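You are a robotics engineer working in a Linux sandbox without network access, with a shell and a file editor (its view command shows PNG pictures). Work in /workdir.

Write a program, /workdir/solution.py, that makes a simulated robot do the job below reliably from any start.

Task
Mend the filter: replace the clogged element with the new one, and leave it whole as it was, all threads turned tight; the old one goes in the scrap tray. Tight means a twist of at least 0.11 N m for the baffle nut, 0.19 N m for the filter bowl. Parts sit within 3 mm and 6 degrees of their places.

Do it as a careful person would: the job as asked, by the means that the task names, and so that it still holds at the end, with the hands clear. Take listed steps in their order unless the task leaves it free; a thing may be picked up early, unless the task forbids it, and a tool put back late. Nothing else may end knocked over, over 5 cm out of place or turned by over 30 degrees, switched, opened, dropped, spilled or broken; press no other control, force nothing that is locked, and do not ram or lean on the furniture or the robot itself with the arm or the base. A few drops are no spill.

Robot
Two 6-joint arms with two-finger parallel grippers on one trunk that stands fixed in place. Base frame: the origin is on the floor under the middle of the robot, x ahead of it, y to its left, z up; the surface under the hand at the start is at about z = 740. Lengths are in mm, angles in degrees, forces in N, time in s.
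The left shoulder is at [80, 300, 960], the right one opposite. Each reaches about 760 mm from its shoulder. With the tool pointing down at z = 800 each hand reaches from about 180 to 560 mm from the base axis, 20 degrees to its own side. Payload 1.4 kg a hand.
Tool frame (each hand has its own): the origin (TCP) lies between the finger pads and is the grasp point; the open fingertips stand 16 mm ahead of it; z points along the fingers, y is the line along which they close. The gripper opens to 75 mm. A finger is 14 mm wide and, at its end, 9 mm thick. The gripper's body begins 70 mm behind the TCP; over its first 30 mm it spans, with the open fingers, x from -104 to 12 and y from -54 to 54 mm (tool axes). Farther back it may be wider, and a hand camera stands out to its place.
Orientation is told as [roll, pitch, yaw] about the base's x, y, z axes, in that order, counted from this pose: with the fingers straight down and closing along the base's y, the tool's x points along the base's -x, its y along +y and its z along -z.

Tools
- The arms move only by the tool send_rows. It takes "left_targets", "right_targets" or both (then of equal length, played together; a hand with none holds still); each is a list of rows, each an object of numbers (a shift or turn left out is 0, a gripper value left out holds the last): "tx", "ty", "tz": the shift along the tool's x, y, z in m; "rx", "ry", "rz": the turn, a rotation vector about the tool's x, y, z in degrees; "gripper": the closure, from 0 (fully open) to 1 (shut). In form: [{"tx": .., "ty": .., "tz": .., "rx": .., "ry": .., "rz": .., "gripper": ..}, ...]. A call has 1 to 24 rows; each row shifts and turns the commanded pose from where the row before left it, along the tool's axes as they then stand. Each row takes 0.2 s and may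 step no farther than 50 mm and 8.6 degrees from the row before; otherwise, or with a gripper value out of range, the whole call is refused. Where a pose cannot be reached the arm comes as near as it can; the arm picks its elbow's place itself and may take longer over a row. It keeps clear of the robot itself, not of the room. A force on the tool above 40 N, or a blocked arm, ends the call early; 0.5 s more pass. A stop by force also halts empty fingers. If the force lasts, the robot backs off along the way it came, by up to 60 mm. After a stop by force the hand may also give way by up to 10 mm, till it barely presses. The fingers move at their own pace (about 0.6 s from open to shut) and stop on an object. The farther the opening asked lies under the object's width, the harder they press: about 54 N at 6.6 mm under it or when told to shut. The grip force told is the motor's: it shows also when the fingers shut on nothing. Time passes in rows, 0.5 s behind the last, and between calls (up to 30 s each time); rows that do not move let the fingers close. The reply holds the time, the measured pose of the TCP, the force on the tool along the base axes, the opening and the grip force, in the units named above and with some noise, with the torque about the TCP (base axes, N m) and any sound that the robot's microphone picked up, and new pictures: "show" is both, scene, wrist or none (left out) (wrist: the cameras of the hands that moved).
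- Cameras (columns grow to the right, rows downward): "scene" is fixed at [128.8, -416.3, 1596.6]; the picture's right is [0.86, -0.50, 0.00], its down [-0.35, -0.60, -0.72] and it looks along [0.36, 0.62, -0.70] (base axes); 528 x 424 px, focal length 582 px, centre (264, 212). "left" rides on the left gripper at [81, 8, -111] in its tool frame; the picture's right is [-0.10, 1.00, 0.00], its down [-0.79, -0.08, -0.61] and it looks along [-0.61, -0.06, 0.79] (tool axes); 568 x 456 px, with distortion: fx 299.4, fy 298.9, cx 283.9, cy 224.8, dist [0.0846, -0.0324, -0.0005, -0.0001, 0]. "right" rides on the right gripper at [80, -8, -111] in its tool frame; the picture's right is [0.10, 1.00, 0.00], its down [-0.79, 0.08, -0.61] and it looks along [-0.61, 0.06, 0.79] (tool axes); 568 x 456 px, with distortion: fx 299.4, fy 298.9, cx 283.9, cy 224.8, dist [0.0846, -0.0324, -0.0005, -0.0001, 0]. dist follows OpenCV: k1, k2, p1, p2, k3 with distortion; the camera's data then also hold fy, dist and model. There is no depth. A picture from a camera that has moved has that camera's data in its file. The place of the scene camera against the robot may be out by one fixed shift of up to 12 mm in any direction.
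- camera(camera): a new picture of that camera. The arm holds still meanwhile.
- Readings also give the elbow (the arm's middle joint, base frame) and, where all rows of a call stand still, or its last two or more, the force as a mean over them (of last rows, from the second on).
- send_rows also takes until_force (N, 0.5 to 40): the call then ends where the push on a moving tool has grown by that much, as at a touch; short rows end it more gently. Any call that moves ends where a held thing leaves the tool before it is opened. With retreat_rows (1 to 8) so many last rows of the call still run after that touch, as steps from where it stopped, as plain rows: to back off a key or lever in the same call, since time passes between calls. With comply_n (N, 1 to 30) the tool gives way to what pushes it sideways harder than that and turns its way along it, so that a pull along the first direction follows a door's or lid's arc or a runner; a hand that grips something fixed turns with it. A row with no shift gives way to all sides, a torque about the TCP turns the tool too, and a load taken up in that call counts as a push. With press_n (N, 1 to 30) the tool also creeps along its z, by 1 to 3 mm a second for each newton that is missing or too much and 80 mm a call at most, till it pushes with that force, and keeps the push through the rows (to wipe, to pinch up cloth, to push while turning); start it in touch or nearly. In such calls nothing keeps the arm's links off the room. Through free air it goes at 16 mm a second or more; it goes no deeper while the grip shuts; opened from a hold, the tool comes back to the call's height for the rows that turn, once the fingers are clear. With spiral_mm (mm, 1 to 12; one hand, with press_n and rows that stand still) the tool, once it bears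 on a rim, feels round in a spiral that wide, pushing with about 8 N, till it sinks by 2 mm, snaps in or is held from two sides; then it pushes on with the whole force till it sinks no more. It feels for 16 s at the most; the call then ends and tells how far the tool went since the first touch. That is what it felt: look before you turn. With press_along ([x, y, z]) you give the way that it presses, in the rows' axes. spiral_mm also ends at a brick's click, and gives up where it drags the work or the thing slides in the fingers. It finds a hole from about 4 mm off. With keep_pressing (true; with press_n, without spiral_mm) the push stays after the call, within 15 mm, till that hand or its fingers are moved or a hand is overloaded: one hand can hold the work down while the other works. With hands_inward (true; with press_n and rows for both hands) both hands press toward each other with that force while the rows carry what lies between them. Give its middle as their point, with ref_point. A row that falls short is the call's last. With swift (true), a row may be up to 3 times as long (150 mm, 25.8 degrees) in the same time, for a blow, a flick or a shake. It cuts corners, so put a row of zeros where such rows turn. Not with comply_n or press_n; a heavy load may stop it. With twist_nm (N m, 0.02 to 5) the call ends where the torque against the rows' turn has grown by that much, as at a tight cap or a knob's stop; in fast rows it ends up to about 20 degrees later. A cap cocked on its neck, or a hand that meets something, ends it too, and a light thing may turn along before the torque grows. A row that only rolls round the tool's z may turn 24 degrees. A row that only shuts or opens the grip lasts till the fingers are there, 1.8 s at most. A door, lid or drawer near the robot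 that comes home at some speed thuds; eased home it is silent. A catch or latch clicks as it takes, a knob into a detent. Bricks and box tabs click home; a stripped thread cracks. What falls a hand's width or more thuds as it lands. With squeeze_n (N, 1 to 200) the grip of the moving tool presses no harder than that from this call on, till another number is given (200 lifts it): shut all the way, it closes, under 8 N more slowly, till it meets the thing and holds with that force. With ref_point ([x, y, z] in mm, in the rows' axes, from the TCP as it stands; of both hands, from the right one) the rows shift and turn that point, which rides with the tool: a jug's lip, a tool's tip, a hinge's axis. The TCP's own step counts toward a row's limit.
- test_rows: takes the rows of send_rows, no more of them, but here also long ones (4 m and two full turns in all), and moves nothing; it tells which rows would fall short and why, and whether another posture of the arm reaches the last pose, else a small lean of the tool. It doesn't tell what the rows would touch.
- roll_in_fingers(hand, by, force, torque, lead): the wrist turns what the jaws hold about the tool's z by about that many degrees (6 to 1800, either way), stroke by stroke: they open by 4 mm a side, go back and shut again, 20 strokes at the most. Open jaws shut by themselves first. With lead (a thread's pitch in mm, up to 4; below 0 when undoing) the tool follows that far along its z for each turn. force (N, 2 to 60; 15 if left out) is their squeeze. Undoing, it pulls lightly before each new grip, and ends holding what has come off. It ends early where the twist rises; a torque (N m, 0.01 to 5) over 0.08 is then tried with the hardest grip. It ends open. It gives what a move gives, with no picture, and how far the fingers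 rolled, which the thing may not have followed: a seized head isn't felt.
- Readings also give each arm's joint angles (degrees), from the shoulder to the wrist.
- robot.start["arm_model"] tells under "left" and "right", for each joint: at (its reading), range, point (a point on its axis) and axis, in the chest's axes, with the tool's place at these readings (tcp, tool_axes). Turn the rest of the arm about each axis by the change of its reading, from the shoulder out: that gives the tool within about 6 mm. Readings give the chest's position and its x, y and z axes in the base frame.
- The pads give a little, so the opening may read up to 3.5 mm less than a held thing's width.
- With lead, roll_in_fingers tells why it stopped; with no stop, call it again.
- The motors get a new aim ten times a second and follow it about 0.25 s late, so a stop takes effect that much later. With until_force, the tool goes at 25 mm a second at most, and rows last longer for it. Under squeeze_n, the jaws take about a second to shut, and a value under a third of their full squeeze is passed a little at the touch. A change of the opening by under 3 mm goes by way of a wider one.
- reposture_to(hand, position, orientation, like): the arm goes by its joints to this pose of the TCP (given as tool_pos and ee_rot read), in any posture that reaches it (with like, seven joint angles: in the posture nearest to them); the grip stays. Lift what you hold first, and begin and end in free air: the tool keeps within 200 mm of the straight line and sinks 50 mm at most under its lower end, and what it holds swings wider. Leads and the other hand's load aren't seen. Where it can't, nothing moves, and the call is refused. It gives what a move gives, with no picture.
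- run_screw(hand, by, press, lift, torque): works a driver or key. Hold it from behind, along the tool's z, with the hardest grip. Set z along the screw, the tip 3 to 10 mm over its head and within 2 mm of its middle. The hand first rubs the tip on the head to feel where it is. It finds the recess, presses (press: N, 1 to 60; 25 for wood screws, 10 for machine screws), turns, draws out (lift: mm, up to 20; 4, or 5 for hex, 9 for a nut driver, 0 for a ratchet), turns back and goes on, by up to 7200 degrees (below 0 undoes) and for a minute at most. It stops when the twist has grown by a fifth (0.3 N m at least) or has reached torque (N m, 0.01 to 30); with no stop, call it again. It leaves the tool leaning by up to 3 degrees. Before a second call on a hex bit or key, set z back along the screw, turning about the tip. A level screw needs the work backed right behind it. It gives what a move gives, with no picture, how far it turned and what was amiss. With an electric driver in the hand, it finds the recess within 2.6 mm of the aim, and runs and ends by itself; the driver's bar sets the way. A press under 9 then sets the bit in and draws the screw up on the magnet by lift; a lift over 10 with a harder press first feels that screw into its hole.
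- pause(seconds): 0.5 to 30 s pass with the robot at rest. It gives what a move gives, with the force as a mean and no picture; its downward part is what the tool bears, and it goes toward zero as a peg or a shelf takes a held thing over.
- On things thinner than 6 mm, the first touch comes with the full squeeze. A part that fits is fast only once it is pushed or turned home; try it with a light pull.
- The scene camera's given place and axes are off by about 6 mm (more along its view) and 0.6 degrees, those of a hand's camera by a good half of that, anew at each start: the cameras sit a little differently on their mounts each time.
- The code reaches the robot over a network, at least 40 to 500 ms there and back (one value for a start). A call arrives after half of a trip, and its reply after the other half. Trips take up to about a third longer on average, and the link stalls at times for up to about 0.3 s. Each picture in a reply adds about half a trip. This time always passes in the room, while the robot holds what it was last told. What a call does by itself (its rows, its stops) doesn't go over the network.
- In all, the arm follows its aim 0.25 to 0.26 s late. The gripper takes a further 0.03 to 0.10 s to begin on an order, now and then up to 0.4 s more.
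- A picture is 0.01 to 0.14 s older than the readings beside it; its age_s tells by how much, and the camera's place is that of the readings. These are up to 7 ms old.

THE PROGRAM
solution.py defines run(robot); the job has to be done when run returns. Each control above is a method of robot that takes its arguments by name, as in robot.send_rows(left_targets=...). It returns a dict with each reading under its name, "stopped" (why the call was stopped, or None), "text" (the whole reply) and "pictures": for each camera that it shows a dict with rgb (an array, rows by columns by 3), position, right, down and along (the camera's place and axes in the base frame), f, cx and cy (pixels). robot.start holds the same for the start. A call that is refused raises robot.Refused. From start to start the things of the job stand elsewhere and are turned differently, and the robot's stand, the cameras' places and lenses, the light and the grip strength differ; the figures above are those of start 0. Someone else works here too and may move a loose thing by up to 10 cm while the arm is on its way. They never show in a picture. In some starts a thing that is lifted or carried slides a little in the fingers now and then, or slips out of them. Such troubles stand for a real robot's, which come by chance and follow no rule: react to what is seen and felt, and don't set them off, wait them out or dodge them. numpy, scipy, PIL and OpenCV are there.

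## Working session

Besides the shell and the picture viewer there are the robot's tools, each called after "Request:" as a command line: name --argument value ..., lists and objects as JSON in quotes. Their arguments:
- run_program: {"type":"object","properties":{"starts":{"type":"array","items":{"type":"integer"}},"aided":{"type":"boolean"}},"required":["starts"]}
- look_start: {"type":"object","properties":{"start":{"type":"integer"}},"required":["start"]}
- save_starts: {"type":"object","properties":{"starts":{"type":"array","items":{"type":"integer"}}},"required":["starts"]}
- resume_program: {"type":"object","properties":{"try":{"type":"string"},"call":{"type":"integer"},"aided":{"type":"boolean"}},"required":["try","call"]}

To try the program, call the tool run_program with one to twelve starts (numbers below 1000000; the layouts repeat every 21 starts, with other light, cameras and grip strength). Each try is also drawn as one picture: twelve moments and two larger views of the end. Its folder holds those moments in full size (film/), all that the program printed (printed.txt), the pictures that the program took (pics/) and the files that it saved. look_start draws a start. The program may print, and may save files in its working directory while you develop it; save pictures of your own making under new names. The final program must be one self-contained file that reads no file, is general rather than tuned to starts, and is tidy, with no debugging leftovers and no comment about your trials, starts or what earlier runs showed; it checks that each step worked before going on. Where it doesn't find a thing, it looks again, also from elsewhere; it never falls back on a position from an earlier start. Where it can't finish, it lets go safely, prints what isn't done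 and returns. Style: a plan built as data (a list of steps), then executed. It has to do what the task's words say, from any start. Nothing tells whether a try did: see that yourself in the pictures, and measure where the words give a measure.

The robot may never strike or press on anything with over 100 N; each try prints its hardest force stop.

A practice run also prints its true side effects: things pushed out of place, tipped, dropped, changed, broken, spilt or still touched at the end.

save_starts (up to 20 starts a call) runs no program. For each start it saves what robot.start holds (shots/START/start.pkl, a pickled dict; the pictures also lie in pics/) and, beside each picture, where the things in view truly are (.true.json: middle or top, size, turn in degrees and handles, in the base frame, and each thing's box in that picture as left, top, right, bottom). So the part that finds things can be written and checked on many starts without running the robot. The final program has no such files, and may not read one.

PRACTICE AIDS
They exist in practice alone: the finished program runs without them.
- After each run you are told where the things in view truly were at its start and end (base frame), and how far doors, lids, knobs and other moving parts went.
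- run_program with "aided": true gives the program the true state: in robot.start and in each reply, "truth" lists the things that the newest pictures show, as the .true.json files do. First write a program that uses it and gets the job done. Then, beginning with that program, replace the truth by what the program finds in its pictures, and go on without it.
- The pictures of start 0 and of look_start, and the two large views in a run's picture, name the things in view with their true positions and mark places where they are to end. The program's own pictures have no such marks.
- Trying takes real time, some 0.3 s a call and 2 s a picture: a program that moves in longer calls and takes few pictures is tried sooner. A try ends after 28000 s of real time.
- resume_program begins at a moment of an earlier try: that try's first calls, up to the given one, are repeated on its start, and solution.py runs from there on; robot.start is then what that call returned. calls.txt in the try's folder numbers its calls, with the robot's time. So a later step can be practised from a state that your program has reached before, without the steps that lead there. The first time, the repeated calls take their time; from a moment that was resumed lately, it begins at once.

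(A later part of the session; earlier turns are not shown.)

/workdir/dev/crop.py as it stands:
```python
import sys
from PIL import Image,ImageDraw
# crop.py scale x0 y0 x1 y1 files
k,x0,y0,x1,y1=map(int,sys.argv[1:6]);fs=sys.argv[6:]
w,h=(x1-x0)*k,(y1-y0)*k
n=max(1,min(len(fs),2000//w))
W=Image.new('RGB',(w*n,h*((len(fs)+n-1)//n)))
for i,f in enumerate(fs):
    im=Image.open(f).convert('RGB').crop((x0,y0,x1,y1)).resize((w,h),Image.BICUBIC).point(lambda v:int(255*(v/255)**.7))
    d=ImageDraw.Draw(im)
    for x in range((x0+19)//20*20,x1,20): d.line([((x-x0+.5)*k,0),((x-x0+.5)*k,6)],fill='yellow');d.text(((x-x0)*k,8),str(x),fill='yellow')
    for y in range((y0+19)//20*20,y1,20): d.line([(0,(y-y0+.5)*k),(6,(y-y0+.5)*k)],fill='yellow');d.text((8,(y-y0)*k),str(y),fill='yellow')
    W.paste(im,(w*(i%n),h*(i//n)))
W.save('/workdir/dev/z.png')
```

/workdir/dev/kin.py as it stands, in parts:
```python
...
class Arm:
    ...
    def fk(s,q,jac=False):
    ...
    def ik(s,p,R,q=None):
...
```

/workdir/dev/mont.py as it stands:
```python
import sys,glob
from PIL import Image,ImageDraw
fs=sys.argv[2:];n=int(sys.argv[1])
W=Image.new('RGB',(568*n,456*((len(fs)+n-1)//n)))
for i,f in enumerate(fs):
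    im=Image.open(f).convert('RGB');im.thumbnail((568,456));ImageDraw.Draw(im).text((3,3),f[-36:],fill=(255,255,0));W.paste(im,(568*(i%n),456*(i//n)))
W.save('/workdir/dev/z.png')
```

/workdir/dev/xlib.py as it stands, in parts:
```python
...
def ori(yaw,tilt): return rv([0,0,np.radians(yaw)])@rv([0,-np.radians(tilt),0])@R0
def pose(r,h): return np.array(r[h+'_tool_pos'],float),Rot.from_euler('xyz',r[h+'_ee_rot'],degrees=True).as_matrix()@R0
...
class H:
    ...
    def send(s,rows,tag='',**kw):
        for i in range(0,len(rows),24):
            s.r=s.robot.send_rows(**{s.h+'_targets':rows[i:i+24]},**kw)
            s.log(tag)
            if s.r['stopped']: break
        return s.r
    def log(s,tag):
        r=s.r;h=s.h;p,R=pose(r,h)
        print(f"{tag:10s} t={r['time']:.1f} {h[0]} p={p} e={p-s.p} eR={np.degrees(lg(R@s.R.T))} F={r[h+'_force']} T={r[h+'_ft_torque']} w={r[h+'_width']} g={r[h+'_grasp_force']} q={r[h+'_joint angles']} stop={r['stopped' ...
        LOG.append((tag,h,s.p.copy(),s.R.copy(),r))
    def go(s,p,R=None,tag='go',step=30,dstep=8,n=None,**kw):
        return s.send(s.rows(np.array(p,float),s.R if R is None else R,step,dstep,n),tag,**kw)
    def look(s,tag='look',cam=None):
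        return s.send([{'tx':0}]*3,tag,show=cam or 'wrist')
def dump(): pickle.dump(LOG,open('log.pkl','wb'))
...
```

```bash
cd /workdir; cat > dev/fr.py <<'E'
import sys;sys.path.insert(0,'dev')
from kin import *
from xlib import pose
np.set_printoptions(precision=2,suppress=True,linewidth=200)
st=pickle.load(open('shots/2/start.pkl','rb'));a=Arm(st,'left')
for f,n in(('runs/003_start2/log.pkl',40),('runs/004_start2/log.pkl',30)):
  L=pickle.load(open(f,'rb'));qp=a.at
  for tag,h,p,R,r in L[:n]:
    qc,_=a.ik(p,R);qm=np.array(r[h+'_joint angles'])[a.idx];pm,Rm=pose(r,h);q2,_=a.ik(pm,Rm)
    print(f'{tag:10s}','dq',qc-qp,'err',q2-qc,'fk',np.round(a.fk(qm)[0]-pm,1));qp=qc
E
python3 dev/fr.py
```

```text
zero       dq [ 0.02  0.   -0.05  0.06  0.01  0.01] err [-0.02  0.   -0.   -0.   -0.   -0.02] fk [0.2 0.4 0. ]
zero       dq [0. 0. 0. 0. 0. 0.] err [-0.02  0.   -0.   -0.   -0.   -0.02] fk [0.2 0.4 0. ]
up         dq [  0.    -2.36 -10.44  12.79   0.     0.  ] err [-0.02  1.3   0.81 -2.61 -0.01 -0.02] fk [ 0.  -0.1  0. ]
zero       dq [0. 0. 0. 0. 0. 0.] err [-0.08  1.19  0.66 -0.65  0.01  0.02] fk [0.1 0.  0.2]
zero       dq [0. 0. 0. 0. 0. 0.] err [-0.08  1.21  0.59 -0.6   0.01  0.02] fk [0. 0. 0.]
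[0, 0, 1]  dq [ 0.   -0.01 -0.21  0.22  0.   -0.  ] err [-0.08  1.2   0.8  -0.7   0.01  0.02] fk [ 0.1  0.  -0.1]
[0, 0, 1]  dq [ 0.   -0.01 -0.21  0.22  0.   -0.  ] err [-0.02  1.29  0.84 -0.54  0.02 -0.02] fk [ 0.2 -0.2  0. ]
[0, 0, 1]  dq [ 0.   -0.01 -0.21  0.22  0.   -0.  ] err [-0.01  1.25  1.08 -0.74  0.02 -0.01] fk [-0.  -0.1 -0.1]
[0, 0, -1] dq [-0.    0.01  0.21 -0.22 -0.    0.  ] err [-0.07  1.16  0.94 -0.61  0.02  0.03] fk [-0.1  0.1 -0.2]
[0, 0, -1] dq [-0.    0.01  0.21 -0.22 -0.    0.  ] err [ 0.02  1.19  0.65 -0.34  0.02  0.02] fk [-0.3  0.1 -0.3]
[0, 0, -1] dq [-0.    0.01  0.21 -0.22 -0.    0.  ] err [ 0.02  1.13  0.5  -0.22  0.01  0.02] fk [-0.1  0.1  0.2]
[0, 0, -1] dq [-0.    0.02  0.21 -0.22 -0.    0.  ] err [-0.01  1.16  0.2   0.04  0.02 -0.01] fk [-0.3 -0.1  0.1]
[0, 0, -2] dq [-0.    0.03  0.41 -0.44 -0.    0.  ] err [-0.05  1.07 -0.17  0.4   0.01  0.05] fk [-0.1  0.2 -0.1]
[0, 0, -2] dq [-0.    0.04  0.4  -0.44 -0.    0.  ] err [-0.1   0.99 -0.46  0.67  0.01  0.  ] fk [ 0.6 -0.1  0. ]
[0, 0, -2] dq [-0.    0.04  0.4  -0.44 -0.    0.  ] err [-0.01  0.93 -0.59  0.65  0.01 -0.01] fk [ 0.2 -0.1 -0.2]
[0, 2, 0]  dq [-0.3  0.  -0.   0.  -0.  -0.3] err [ 0.17  0.92 -0.45  0.53  0.01  0.27] fk [ 0.2 -0.3 -0.1]
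[0, 2, 0]  dq [-0.3   0.   -0.01  0.   -0.   -0.3 ] err [ 0.28  0.94 -0.46  0.52  0.02  0.48] fk [-0.3 -0.2 -0.4]
[0, 2, 0]  dq [-0.3   0.01 -0.01  0.   -0.   -0.3 ] err [ 0.35  0.92 -0.41  0.49  0.02  0.65] fk [-0.2  0.2  0.3]
[0, 2, 0]  dq [-0.3   0.01 -0.01  0.   -0.   -0.3 ] err [ 0.31  0.92 -0.41  0.49  0.03  0.61] fk [-0.2 -0.1  0.3]
[0, -2, 0] dq [ 0.3  -0.01  0.01 -0.    0.    0.3 ] err [ 0.05  0.9  -0.38  0.48  0.02  0.35] fk [-0.1  0.2  0.3]
[0, -2, 0] dq [ 0.3  -0.01  0.01 -0.    0.    0.3 ] err [-0.08  0.88 -0.33  0.45  0.02  0.02] fk [-0.   0.   0.4]
[0, -2, 0] dq [ 0.3  -0.    0.01 -0.    0.    0.3 ] err [-0.29  0.86 -0.3   0.44  0.02 -0.29] fk [ 0.1 -0.1  0.4]
[0, -2, 0] dq [ 0.3 -0.   0.  -0.   0.   0.3] err [-0.32  0.88 -0.3   0.32  0.01 -0.52] fk [ 0.  -0.2  0.5]
[-2, 0, 0] dq [-0.   -0.46  0.65 -0.2  -0.   -0.  ] err [-0.27  1.38 -0.91  0.63  0.02 -0.47] fk [0.2 0.1 0. ]
[-2, 0, 0] dq [-0.   -0.45  0.65 -0.19 -0.   -0.  ] err [-0.26  1.46 -0.61  0.55  0.02 -0.45] fk [-0.3  0.2 -0.1]
[-2, 0, 0] dq [-0.   -0.46  0.66 -0.2  -0.   -0.  ] err [-0.27  1.4  -0.85  0.75  0.02 -0.47] fk [ 0.2  0.1 -0.2]
[2, 0, 0]  dq [ 0.    0.46 -0.66  0.2   0.    0.  ] err [-0.27  0.94 -0.19  0.54  0.02 -0.47] fk [ 0.2  0.1 -0.2]
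[2, 0, 0]  dq [ 0.    0.45 -0.65  0.19  0.    0.  ] err [-0.26  0.49  0.46  0.35  0.02 -0.46] fk [ 0.2  0.2 -0.2]
[2, 0, 0]  dq [ 0.    0.46 -0.65  0.2   0.    0.  ] err [-0.26  0.05  1.08  0.17  0.02 -0.46] fk [ 0.1  0.2 -0.2]
go         dq [0. 0. 0. 0. 0. 0.] err [-0.24  0.08  1.05  0.18  0.02 -0.44] fk [-0.   0.3 -0.2]
go         dq [ 22.55  -9.95  17.52 -37.16   0.12   0.99] err [-0.25  1.77 -1.13  2.66 -0.93 -0.21] fk [-0.1  0.   0.3]
go         dq [ 0.  0. -0.  0.  0.  0.] err [-0.11  1.55 -0.69  0.53 -0.81 -0.18] fk [ 0.2 -0.3  0.1]
up         dq [  0.02  -2.35 -10.49  12.86   0.01   0.01] err [ 0.04  0.82  1.37 -2.8  -0.01  0.04] fk [0.4 0.3 0.4]
go         dq [0. 0. 0. 0. 0. 0.] err [ 0.06  0.74  1.24 -0.88  0.01  0.06] fk [-0.1  0.4 -0.1]
go         dq [ 22.55 -10.27  17.17 -36.5    0.12   0.99] err [-0.26  1.52 -0.98  2.66 -0.79 -0.13] fk [ 0.1 -0.3 -0.3]
go         dq [-0.    0.44  1.77 -2.2   0.   -0.  ] err [-0.16  1.01 -0.55  1.34 -0.89 -0.14] fk [ 0.2 -0.   0.3]
look       dq [0. 0. 0. 0. 0. 0.] err [-0.11  1.04 -0.52  0.68 -0.61 -0.18] fk [0.1 0.1 0.1]
go         dq [ 0.   -0.44 -1.77  2.2  -0.    0.  ] err [-0.11  1.18  1.24 -1.32 -0.61 -0.18] fk [0.1 0.2 0.1]
go         dq [ 0.02 -4.26  5.19 -0.92  0.01  0.02] err [-0.14  0.87 -0.78 -0.29 -0.62 -0.21] fk [-0.   0.1 -0.1]
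go         dq [  0.     6.13  11.83 -17.96   0.     0.  ] err [-0.05 -1.04 -0.61  3.15 -0.48 -0.12] fk [-0.3  0.1 -0.4]
look       dq [0. 0. 0. 0. 0. 0.] err [-0.1  -1.01 -0.53  1.04 -0.6  -0.17] fk [-0.  -0.1 -0.2]
go         dq [ -0.    -6.13 -11.83  17.96  -0.    -0.  ] err [-0.2   1.08  0.98 -3.36 -0.6  -0.18] fk [-0.1 -0.   0.4]
go         dq [-13.48  14.74 -20.93  20.56 -26.17 -57.8 ] err [ 0.15 -1.5   1.91 -2.85  1.52  3.07] fk [0.2 0.2 0.3]
go         dq [ -0.     4.2   12.54 -16.74   0.    -0.  ] err [ 0.12 -1.11 -0.54  2.3   0.56  0.44] fk [ 0.2 -0.   0.2]
look       dq [0. 0. 0. 0. 0. 0.] err [ 0.1  -1.11 -0.44  0.61  0.54  0.4 ] fk [ 0.2 -0.2  0.2]
go         dq [  0.    -4.2  -12.54  16.74  -0.     0.  ] err [ 0.14  0.73  1.49 -3.02  0.58  0.38] fk [ 0.2 -0.  -0. ]
go         dq [ -0.7   23.36 -38.32  31.58  -4.05 -34.59] err [ 0.36 -1.27  1.13 -1.47  0.87  1.27] fk [-0.4 -0.4 -0.4]
go         dq [  0.    -0.22  18.65 -18.42  -0.     0.  ] err [ 0.26 -1.11 -1.21  2.61  0.71  0.43] fk [-0.   0.6 -0. ]
look       dq [0. 0. 0. 0. 0. 0.] err [ 0.22 -1.04 -1.    0.96  0.77  0.37] fk [-0.  -0.2 -0.1]
go         dq [ -0.     0.22 -18.65  18.42   0.    -0.  ] err [ 0.2  -0.77  2.5  -3.26  0.75  0.4 ] fk [-0.2 -0.3  0.1]
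go         dq [ 10.42 -11.35  18.24 -15.43  23.4   51.12] err [-0.38  1.46 -0.25  0.5  -1.94 -2.97] fk [0.1 0.2 0.6]
go         dq [-0.   -0.05  4.62 -4.57 -0.   -0.  ] err [-0.29  1.12 -0.62  1.73 -0.69 -0.73] fk [ 0. -0.  0.]
look       dq [0. 0. 0. 0. 0. 0.] err [-0.29  0.97 -0.29  0.49 -0.71 -0.72] fk [-0.   0.1 -0.1]
go         dq [ 0.    0.05 -4.62  4.57  0.    0.  ] err [-0.29  1.22  1.31 -1.65 -0.69 -0.68] fk [-0.2  0.1 -0. ]
go         dq [ 5.94 -2.34  3.82 -3.04 10.73 65.18] err [-0.5   1.62 -0.6  -0.08 -1.1  -2.01] fk [ 0.1 -0.3  0.6]
go         dq [ 0.    0.09  4.41 -4.49  0.    0.  ] err [-0.43  1.39 -1.24  2.04 -0.75 -0.49] fk [ 0.2  0.1 -0.1]
look       dq [0. 0. 0. 0. 0. 0.] err [-0.43  1.45 -1.16  1.   -0.8  -0.54] fk [-0.4  0.4 -0.2]
go         dq [-0.   -0.09 -4.41  4.49 -0.   -0.  ] err [-0.38  1.49  0.32 -1.06 -0.75 -0.42] fk [-0.1 -0.2  0.2]
go         dq [11.7  -6.81 11.88 -9.02 23.1  38.85] err [-0.28  1.47 -0.6   0.57 -2.42 -2.91] fk [-0.1 -0.1  0.1]
go         dq [  0.     3.81  12.85 -16.65   0.     0.  ] err [-0.08 -0.98 -1.04  2.44 -0.93 -0.49] fk [-0.2  0.  -0.5]
look       dq [0. 0. 0. 0. 0. 0.] err [-0.04 -0.85 -0.76  0.7  -0.87 -0.45] fk [-0.3  0.3 -0.1]
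go         dq [ -0.    -3.81 -12.85  16.65  -0.    -0.  ] err [-0.15  1.23  1.24 -3.04 -0.93 -0.56] fk [0.1 0.1 0.1]
```

```bash
cd /workdir; cat dev/xlib.py > solution.py; cat >> solution.py <<'E'
def run(robot):
    L=H(robot,'left');R=H(robot,'right')
    try:
        for a,y in ((L,150),(R,-200)):
            a.go(a.p+[0,0,40],tag='up')
            a.go([380,y,900],ori(0,0))
            for g in (0,.3,.55,.8,1,0):
                a.send([{'gripper':g}]*5,'g%.2f'%g)
                a.look()
        a=L
        a.r=robot.reposture_to(hand='left',position=[380,250,920],orientation=[0,-30,-20]);a.p=np.array([380,250,920.]);a.R=ori(-20,30);a.log('repost')
        print(a.r['text'])
        a.send([{'tx':0}]*3,'zero');a.send([{'tx':0}]*3,'zero')
        for d in ([0,0,20],[0,0,-20],[0,20,0],[0,-20,0]):
            a.go(a.p+d);a.send([{'tx':0}]*3,'zero')
        print(robot.test_rows(left_targets=[{'tz':.4}]))
    finally: dump()
E
```

```text
(no output)
```

Request:
run_program --starts '[5]' --aided true

```text
start 5: the program ran to its end; ended at 55 s after 40 calls; force stops 0; side effects: none; picture: runs/005_start5/film.png
truly, at the start (base frame, mm): element middle [533.0, -249.0, 756.0], turned -97.0 degrees; baffle nut middle [498.0, 20.0, 842.0], turned -90.0 degrees; filter bowl middle [498.0, 20.0, 844.0], turned -90.0 degrees; clogged element middle [498.0, 20.0, 820.0], turned -90.0 degrees; scrap tray top [528.0, 220.0, 744.0], turned -90.0 degrees; scrap tray middle [528.0, 220.0, 757.0], turned -90.0 degrees; feed cylinder middle [498.0, -633.0, 754.0], turned -90.0 degrees; light sensor middle [652.0, -590.0, 761.0], turned -90.0 degrees; light sensor middle [652.0, -655.0, 761.0], turned -90.0 degrees
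truly, at the end (base frame, mm): element middle [533.0, -249.0, 756.0], turned -97.0 degrees; baffle nut middle [498.0, 20.0, 842.0], turned -90.0 degrees; filter bowl middle [498.0, 20.0, 844.0], turned -90.0 degrees; clogged element middle [498.0, 20.0, 820.0], turned -90.0 degrees; scrap tray top [528.0, 220.0, 744.0], turned -90.0 degrees; scrap tray middle [528.0, 220.0, 757.0], turned -90.0 degrees; leaflet middle [795.0, -73.0, 873.0], turned -92.0 degrees
5 0.72 0.55] F=[-0.4, -0.8, -2.0] T=[0.02, -0.01, 0.0] w=74.6 g=0.0 q=[7.3, -3.4, 0.0, 121.8, 32.9, 84.1, -10.7] stop=None
zero       t=49.1 l p=[380.5 249.9 929.9] e=[  0.5  -0.1 -10.1] eR=[0.34 0.94 0.5 ] F=[0.9, 1.1, -0.6] T=[0.03, -0.04, 0.0] w=74.6 g=0.0 q=[7.3, -3.6, 0.0, 121.5, 33.7, 84.1, -10.7] stop=None
go         t=50.0 l p=[380.7 250.7 924. ] e=[0.7 0.7 4. ] eR=[0.28 0.54 0.65] F=[0.1, -0.4, 0.1] T=[-0.01, 0.02, 0.04] w=74.6 g=0.1 q=[7.2, -3.6, 0.0, 123.1, 31.6, 84.1, -10.7] stop=None
zero       t=51.2 l p=[383.  250.5 923.7] e=[3.  0.5 3.7] eR=[ 0.24 -0.09  0.65] F=[-0.6, -0.8, 1.2] T=[-0.02, 0.05, 0.0] w=74.6 g=0.1 q=[7.2, -3.6, 0.0, 123.3, 30.8, 84.1, -10.8] stop=None
go         t=52.0 l p=[384.7 270.  923. ] e=[4.7 0.  3. ] eR=[ 0.29 -0.21  1.2 ] F=[1.3, 0.3, 0.4] T=[-0.04, 0.02, 0.05] w=74.6 g=0.0 q=[3.4, -3.6, 0.0, 123.5, 30.9, 82.7, -13.6] stop=None
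zero       t=53.2 l p=[384.7 269.6 923. ] e=[ 4.7 -0.4  3. ] eR=[ 0.18 -0.28  0.35] F=[0.3, 0.9, 0.9] T=[0.02, 0.01, 0.07] w=74.6 g=0.1 q=[3.3, -3.6, 0.0, 123.5, 30.9, 82.1, -14.4] stop=None
go         t=54.1 l p=[382.1 249.3 923. ] e=[ 2.1 -0.7  3. ] eR=[-0.31 -0.1  -1.05] F=[0.7, -0.2, -0.1] T=[0.02, -0.03, -0.04] w=74.6 g=0.1 q=[6.8, -3.6, 0.0, 123.5, 30.7, 82.7, -12.2] stop=None
zero       t=55.3 l p=[382.2 249.  922.9] e=[ 2.2 -1.   2.9] eR=[-0.31 -0.1  -0.35] F=[0.3, -0.2, 0.8] T=[0.0, 0.05, 0.0] w=74.6 g=0.0 q=[7.0, -3.6, 0.0, 123.6, 30.6, 83.1, -11.5] stop=None
{'stopped': None, 'text': 'every row is in reach', 'every row is in reach': '', 'truth': [{'name': 'element', 'centre': [533.0, -249.0, 756.0], 'size': [25.0, 25.0, 32.0], 'yaw': -97.0, 'tilt': 0, 'foot_top_z': [740.0, 772.0]}, {'name': 'baffle nut', 'centre': [498.0, 20.0, 842.0], 'size': [32.0, 32.0, 13.0], 'yaw': -90.0, 'tilt': 0, 'foot_top_z': [836.0, 849.0]}, {'name': 'filter bowl', 'centre': [498.0, 20.0, 844.0], 'size': [53.0, 53.0, 92.0], 'yaw': -90.0, 'tilt': 0, 'foot_top_z': [798.0, 890.0]}, {'name': 'clogged element', 'centre': [498.0, 20.0, 820.0], 'size': [25.0, 25.0, 32.0], 'yaw': -90.0, 'tilt': 0, 'foot_top_z': [804.0, 836.0]}, {'name': 'scrap tray', 'top': [528.0, 220.0, 744.0], 'size': [134.0, 104.0], 'yaw': -90.0}, {'name': 'scrap tray', 'centre': [528.0, 220.0, 757.0], 'size': [140.0, 110.0, 35.0], 'yaw': -90.0, 'tilt': 0, 'foot_top_z': [740.0, 775.0]}, {'name': 'leaflet', 'centre': [795.0, -73.0, 873.0], 'size': [420.0, 193.0, 265.0], 'yaw': -92.0, 'tilt': 0, 'foot_top_z': [740.0, 1005.0]}], 'pictures': {}}
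```

```bash
cd /workdir; D=$(ls -d runs/* | tail -1); ls $D/pics | grep png | tr '\n' ' '; grep -E "look|repost|zero|go " $D/printed.txt | cut -c1-170; python3 dev/mont.py 3 $(ls $D/pics/*left.png | tail -6)
```

```text
000_left.png 000_right.png 000_scene.png 004_left.png 007_left.png 009_left.png 012_left.png 015_left.png 017_left.png 022_right.png 025_right.png 027_right.png 030_right.png 032_right.png 035_right.png go         t=2.8 l p=[374.1 151.9 899.7] e=[-5.9  1.9 -0.3] eR=[ 0.31  0.6  -1.2 ] F=[-1.8, 0.6, -0.3] T=[0.06, 0.04, -0.05] w=75.2 g=0.1 q=[22.6, 28.1, 0.0, 87.9, 64.7, 
look       t=5.7 l p=[374.3 149.4 900. ] e=[-5.7 -0.6  0. ] eR=[ 0.2  0.5 -0.2] F=[-2.3, 0.7, -0.4] T=[0.0, 0.01, -0.01] w=75.2 g=0.0 q=[22.8, 28.1, 0.0, 87.8, 64.7, 90.0
look       t=8.8 l p=[375.8 148.8 901. ] e=[-4.2 -1.2  1. ] eR=[ 0.1  0.2 -0.2] F=[-1.9, 1.0, -0.2] T=[0.0, 0.0, 0.03] w=53.5 g=0.0 q=[22.8, 28.1, 0.0, 87.5, 64.7, 90.0, 
look       t=11.9 l p=[375.9 148.6 900.9] e=[-4.1 -1.4  0.9] eR=[ 0.1  0.3 -0.1] F=[-2.7, 0.8, -0.3] T=[0.0, 0.02, 0.01] w=33.8 g=0.1 q=[22.8, 28.2, 0.0, 87.4, 64.7, 90.0
look       t=15.2 l p=[376.5 148.5 900.9] e=[-3.5 -1.5  0.9] eR=[ 0.   0.1 -0.1] F=[-0.6, 0.6, -0.3] T=[0.02, -0.01, 0.01] w=15.1 g=0.1 q=[22.8, 28.2, 0.0, 87.4, 64.5, 90
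look       t=18.3 l p=[376.5 148.4 900.9] e=[-3.5 -1.6  0.9] eR=[ 0.   0.1 -0.1] F=[-2.0, 1.1, 0.0] T=[0.0, 0.03, -0.01] w=0.0 g=43.7 q=[22.8, 28.2, 0.0, 87.3, 64.6, 90.0
look       t=21.8 l p=[376.7 148.1 901. ] e=[-3.3 -1.9  1. ] eR=[ 0.   0.1 -0.2] F=[-1.6, 1.0, -0.9] T=[0.0, 0.02, 0.03] w=74.6 g=0.0 q=[22.9, 28.3, 0.0, 87.2, 64.6, 90.0
go         t=24.5 r p=[ 381.3 -201.7  902.6] e=[ 1.3 -1.7  2.6] eR=[-0.4  0.1  1.4] F=[1.3, 1.2, 0.1] T=[0.01, 0.02, 0.02] w=75.1 g=0.1 q=[15.4, 25.5, 0.0, 91.0, 63.8, 90
look       t=27.3 r p=[ 381.2 -200.5  902.3] e=[ 1.2 -0.5  2.3] eR=[-0.4  0.1  0.6] F=[1.5, 0.2, 1.2] T=[0.0, -0.01, 0.0] w=75.1 g=0.1 q=[15.5, 25.5, 0.0, 91.0, 63.7, 90.
look       t=30.4 r p=[ 381.4 -200.4  901.3] e=[ 1.4 -0.4  1.3] eR=[-0.4 -0.   0.7] F=[1.5, 0.5, 0.6] T=[0.04, 0.02, 0.01] w=53.0 g=0.1 q=[15.5, 25.5, 0.0, 91.3, 63.3, 90
look       t=33.5 r p=[ 381.6 -200.6  900.7] e=[ 1.6 -0.6  0.7] eR=[-0.4 -0.1  0.6] F=[0.9, 0.6, 1.1] T=[0.01, 0.02, 0.01] w=33.9 g=0.1 q=[15.4, 25.4, 0.0, 91.4, 63.2, 90
look       t=36.6 r p=[ 381.3 -200.9  900.6] e=[ 1.3 -0.9  0.6] eR=[-0.3 -0.   0.5] F=[1.0, 0.4, 0.0] T=[-0.01, -0.03, 0.03] w=15.0 g=0.1 q=[15.4, 25.4, 0.0, 91.5, 63.2, 
look       t=39.7 r p=[ 381.3 -200.4  900.6] e=[ 1.3 -0.4  0.6] eR=[-0.4 -0.   0.6] F=[1.2, 0.1, 0.4] T=[-0.02, 0.02, 0.02] w=0.1 g=43.6 q=[15.5, 25.4, 0.0, 91.5, 63.2, 9
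look       t=43.3 r p=[ 381.2 -200.5  900.5] e=[ 1.2 -0.5  0.5] eR=[-0.4 -0.   0.6] F=[0.6, 0.5, -0.1] T=[-0.01, 0.03, 0.05] w=74.9 g=0.0 q=[15.5, 25.4, 0.0, 91.6, 63.1, 
repost     t=44.6 l p=[370.2 251.6 917.4] e=[-9.8  1.6 -2.6] eR=[0.26 3.91 3.08] F=[1.6, -0.1, -0.2] T=[0.01, 0.03, 0.02] w=74.6 g=0.0 q=[7.3, -2.9, 0.0, 123.0, 34.1, 84.
zero       t=45.8 l p=[380.7 250.8 918.8] e=[ 0.7  0.8 -1.2] eR=[0.34 0.94 0.6 ] F=[1.3, -0.4, 0.8] T=[0.02, 0.07, 0.0] w=74.6 g=0.0 q=[7.2, -3.0, 0.0, 123.6, 30.9, 84.1,
zero       t=47.1 l p=[380.6 250.8 918.7] e=[ 0.6  0.8 -1.3] eR=[0.34 0.94 0.6 ] F=[1.7, -0.3, 0.5] T=[0.02, 0.04, 0.06] w=74.6 g=0.0 q=[7.2, -3.0, 0.0, 123.6, 30.9, 84.1
go         t=47.9 l p=[381.7 249.8 928.1] e=[  1.7  -0.2 -11.9] eR=[0.35 0.72 0.55] F=[-0.4, -0.8, -2.0] T=[0.02, -0.01, 0.0] w=74.6 g=0.0 q=[7.3, -3.4, 0.0, 121.8, 32.9,
zero       t=49.1 l p=[380.5 249.9 929.9] e=[  0.5  -0.1 -10.1] eR=[0.34 0.94 0.5 ] F=[0.9, 1.1, -0.6] T=[0.03, -0.04, 0.0] w=74.6 g=0.0 q=[7.3, -3.6, 0.0, 121.5, 33.7, 8
go         t=50.0 l p=[380.7 250.7 924. ] e=[0.7 0.7 4. ] eR=[0.28 0.54 0.65] F=[0.1, -0.4, 0.1] T=[-0.01, 0.02, 0.04] w=74.6 g=0.1 q=[7.2, -3.6, 0.0, 123.1, 31.6, 84.1, 
zero       t=51.2 l p=[383.  250.5 923.7] e=[3.  0.5 3.7] eR=[ 0.24 -0.09  0.65] F=[-0.6, -0.8, 1.2] T=[-0.02, 0.05, 0.0] w=74.6 g=0.1 q=[7.2, -3.6, 0.0, 123.3, 30.8, 84.
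go         t=52.0 l p=[384.7 270.  923. ] e=[4.7 0.  3. ] eR=[ 0.29 -0.21  1.2 ] F=[1.3, 0.3, 0.4] T=[-0.04, 0.02, 0.05] w=74.6 g=0.0 q=[3.4, -3.6, 0.0, 123.5, 30.9, 82.7
zero       t=53.2 l p=[384.7 269.6 923. ] e=[ 4.7 -0.4  3. ] eR=[ 0.18 -0.28  0.35] F=[0.3, 0.9, 0.9] T=[0.02, 0.01, 0.07] w=74.6 g=0.1 q=[3.3, -3.6, 0.0, 123.5, 30.9, 82
go         t=54.1 l p=[382.1 249.3 923. ] e=[ 2.1 -0.7  3. ] eR=[-0.31 -0.1  -1.05] F=[0.7, -0.2, -0.1] T=[0.02, -0.03, -0.04] w=74.6 g=0.1 q=[6.8, -3.6, 0.0, 123.5, 30.7
zero       t=55.3 l p=[382.2 249.  922.9] e=[ 2.2 -1.   2.9] eR=[-0.31 -0.1  -0.35] F=[0.3, -0.2, 0.8] T=[0.0, 0.05, 0.0] w=74.6 g=0.0 q=[7.0, -3.6, 0.0, 123.6, 30.6, 83.
```

View /workdir/dev/z.png

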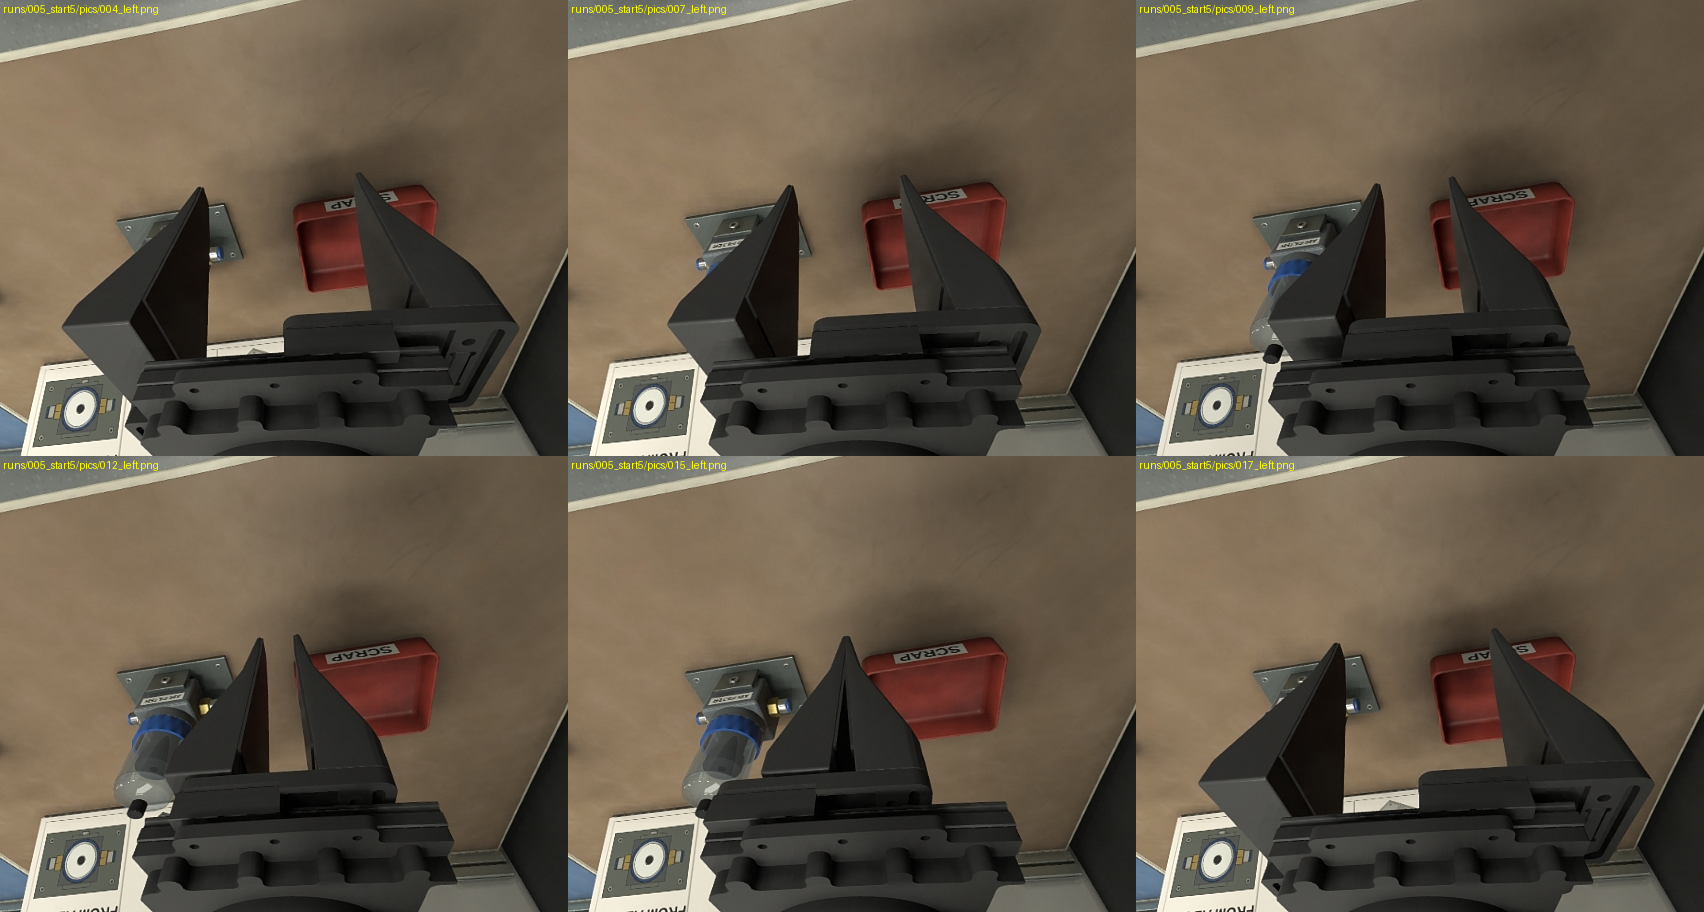

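```bash
cd /workdir; P=runs/005_start5/pics; python3 dev/crop.py 3 50 160 380 400 $P/004_left.png $P/012_left.png $P/022_right.png $P/030_right.png
```

```text
(no output)
```

View /workdir/dev/z.png

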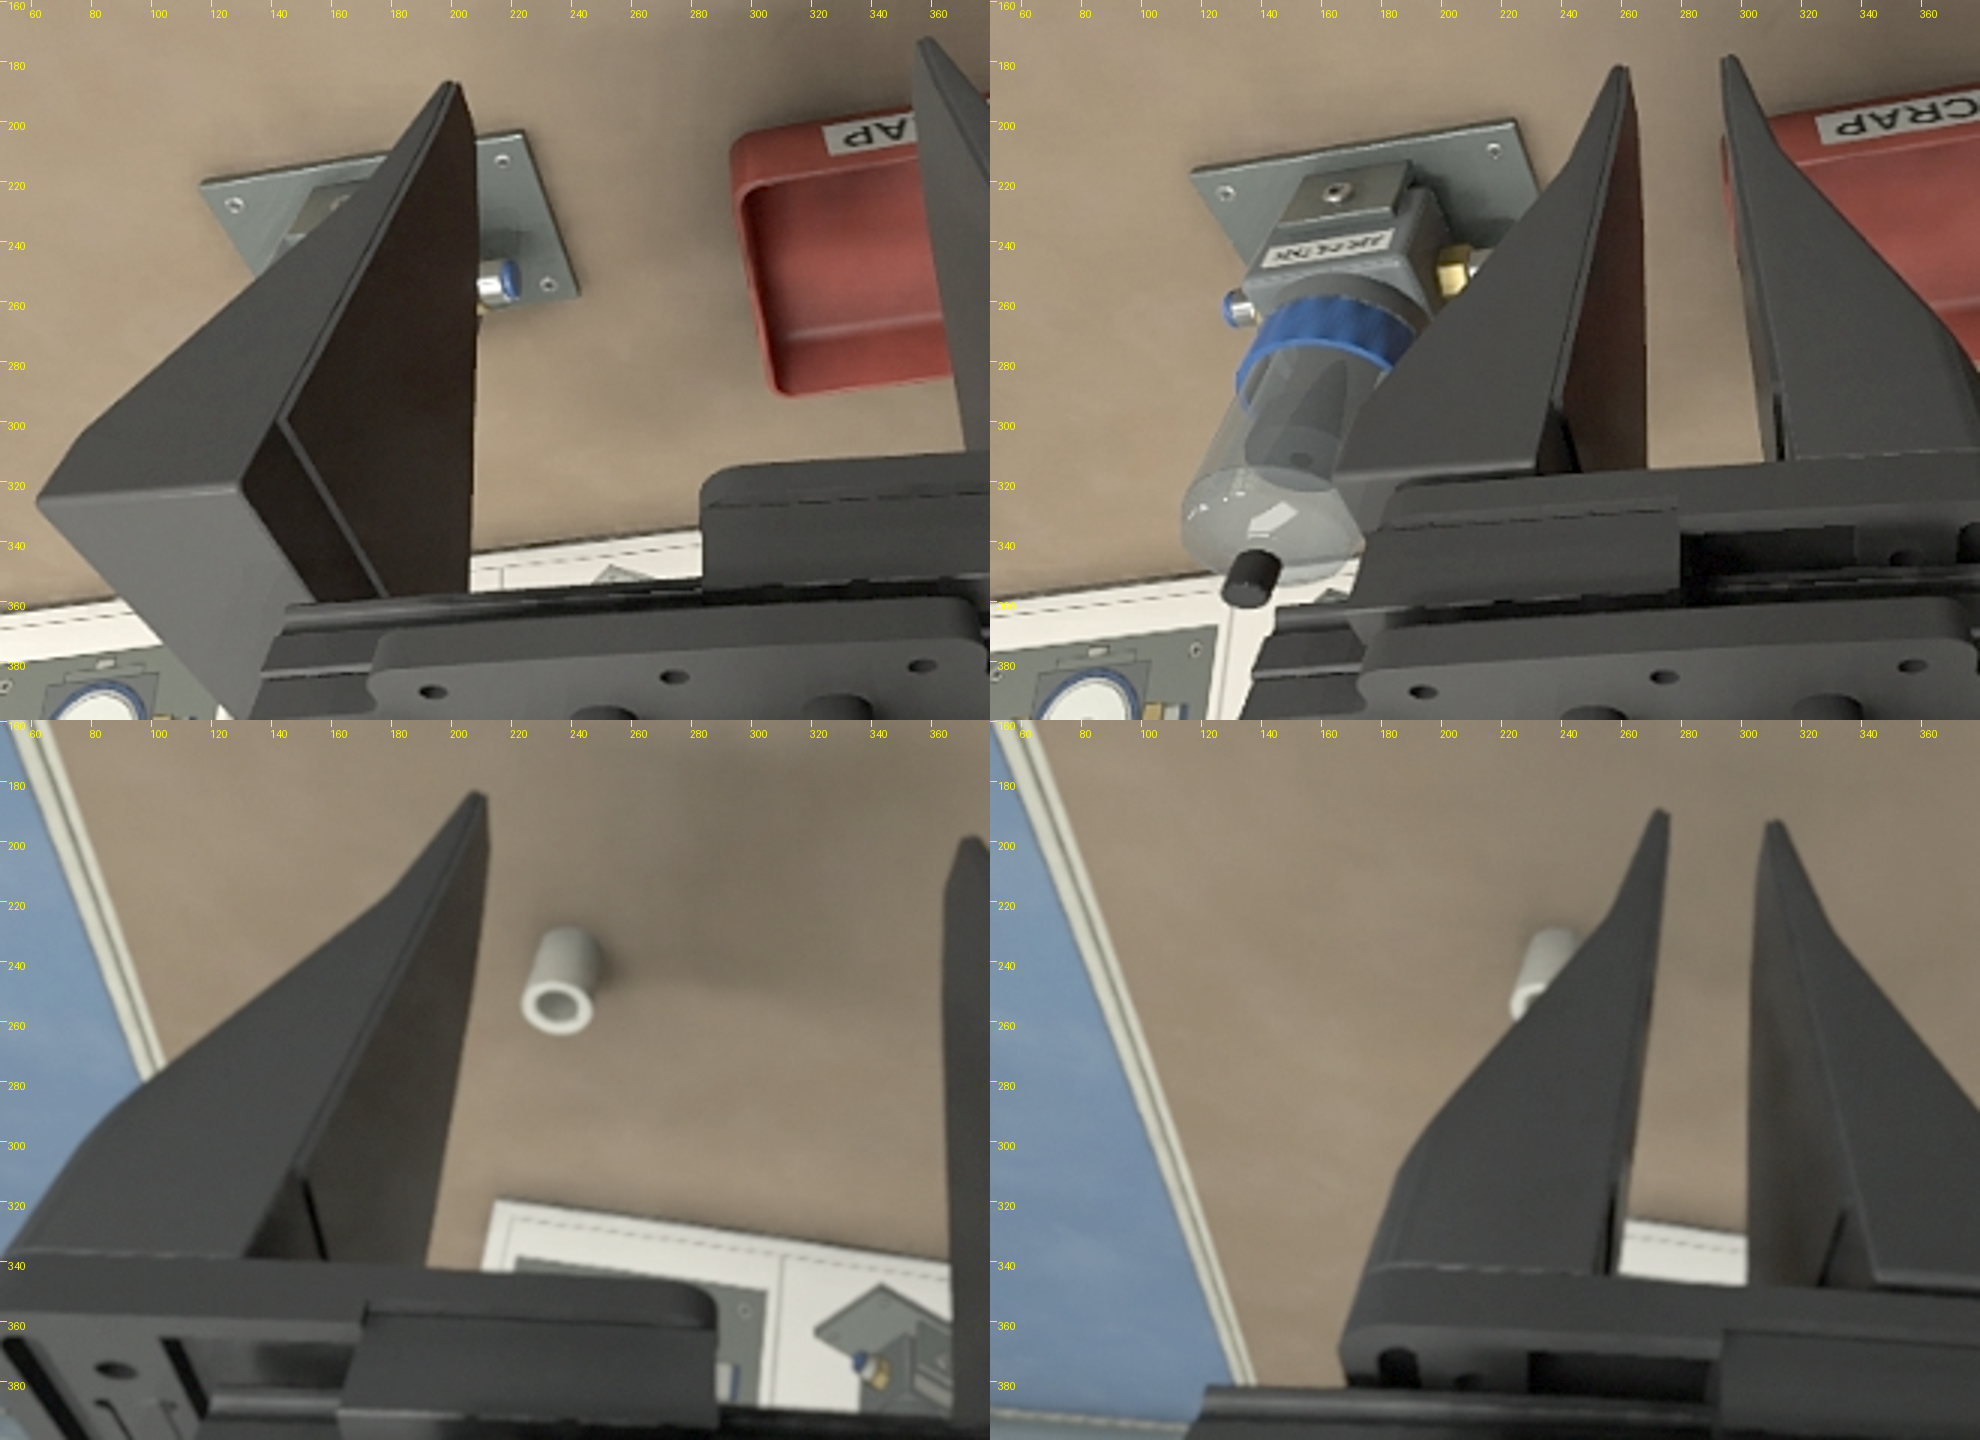

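```bash
cd /workdir; cat > dev/tri.py <<'E'
import numpy as np,cv2
np.set_printoptions(precision=2,suppress=True)
K=np.array([[299.4,0,283.9],[0,298.9,224.8],[0,0,1]]);D=np.array([0.0846,-0.0324,-0.0005,-0.0001,0])
def mount(h):
    s=1 if h=='left' else -1
    r=np.array([-.098*s,.995,0]);a=np.array([-.609,-.06*s,.791]);r/=np.linalg.norm(r);a-=r*(a@r);a/=np.linalg.norm(a)
    return np.array([80.5,8*s,-111.5]),np.array([r,np.cross(a,r),a]).T
def tri(h,s,obs):
    p,R=mount(h);A=np.zeros((3,3));b=np.zeros(3)
    for w,uv in obs:
        uv=np.array(uv)/3+[50,160]-.5
        d=R@np.r_[cv2.undistortPoints(uv.reshape(1,1,2),K,D)[0,0],1];d/=np.linalg.norm(d)
        M=np.eye(3)-np.outer(d,d);A+=M;b+=M@(p-[0,s*w/2,0])
    return np.linalg.solve(A,b)
for n,a,b in [('tip',(451,81),(631,65)),('ok2',(80,435),(370,410)),('bo',(36,500),(340,470)),('bi',(240,485),(545,465)),('pad',(281,420),(566,402))]:
    print('L',n,tri('left',-1,[(75.2,a),(15.1,b)]))
print('L+tip',tri('left',1,[(75.2,(926,37)),(15.1,(739,55))]))
for n,a,b in [('tip',(477,71),(671,88)),('k1',(390,172),(620,195)),('ok2',(100,402),(410,440)),('pad',(300,460),(622,462))]:
    print('R',n,tri('right',-1,[(75.1,a),(15.0,b)]))
print('R+tip',tri('right',1,[(75.1,(972,115)),(15.0,(784,99))]))
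E
python3 dev/tri.py; cat runs/005_start5/pics/004_left.json
```

```text
L tip [ 8.39 -3.47 18.76]
L ok2 [  8.98 -26.09 -50.66]
L bo [  7.48 -27.64 -56.89]
L bi [  7.68  -7.1  -57.66]
L pad [  7.76  -5.98 -50.09]
L+tip [ 8.62 -0.76 18.89]
R tip [ 7.14  1.63 10.95]
R k1 [  6.39  -4.37 -15.9 ]
R ok2 [  2.43 -22.56 -52.67]
R pad [  5.2   -1.05 -58.14]
R+tip [7.43 4.48 9.92]
{"position": [294.9, 156.2, 1012.3], "right": [0.1006, 0.9949, 0.0026], "down": [0.792, -0.0816, 0.6051], "along": [0.6023, -0.0588, -0.7961], "f": 299.4, "cx": 283.9, "cy": 224.8, "fy": 298.9, "dist": [0.0846, -0.0324, -0.0005, -0.0001, 0], "model": "radial", "age_s": 0.107}
```

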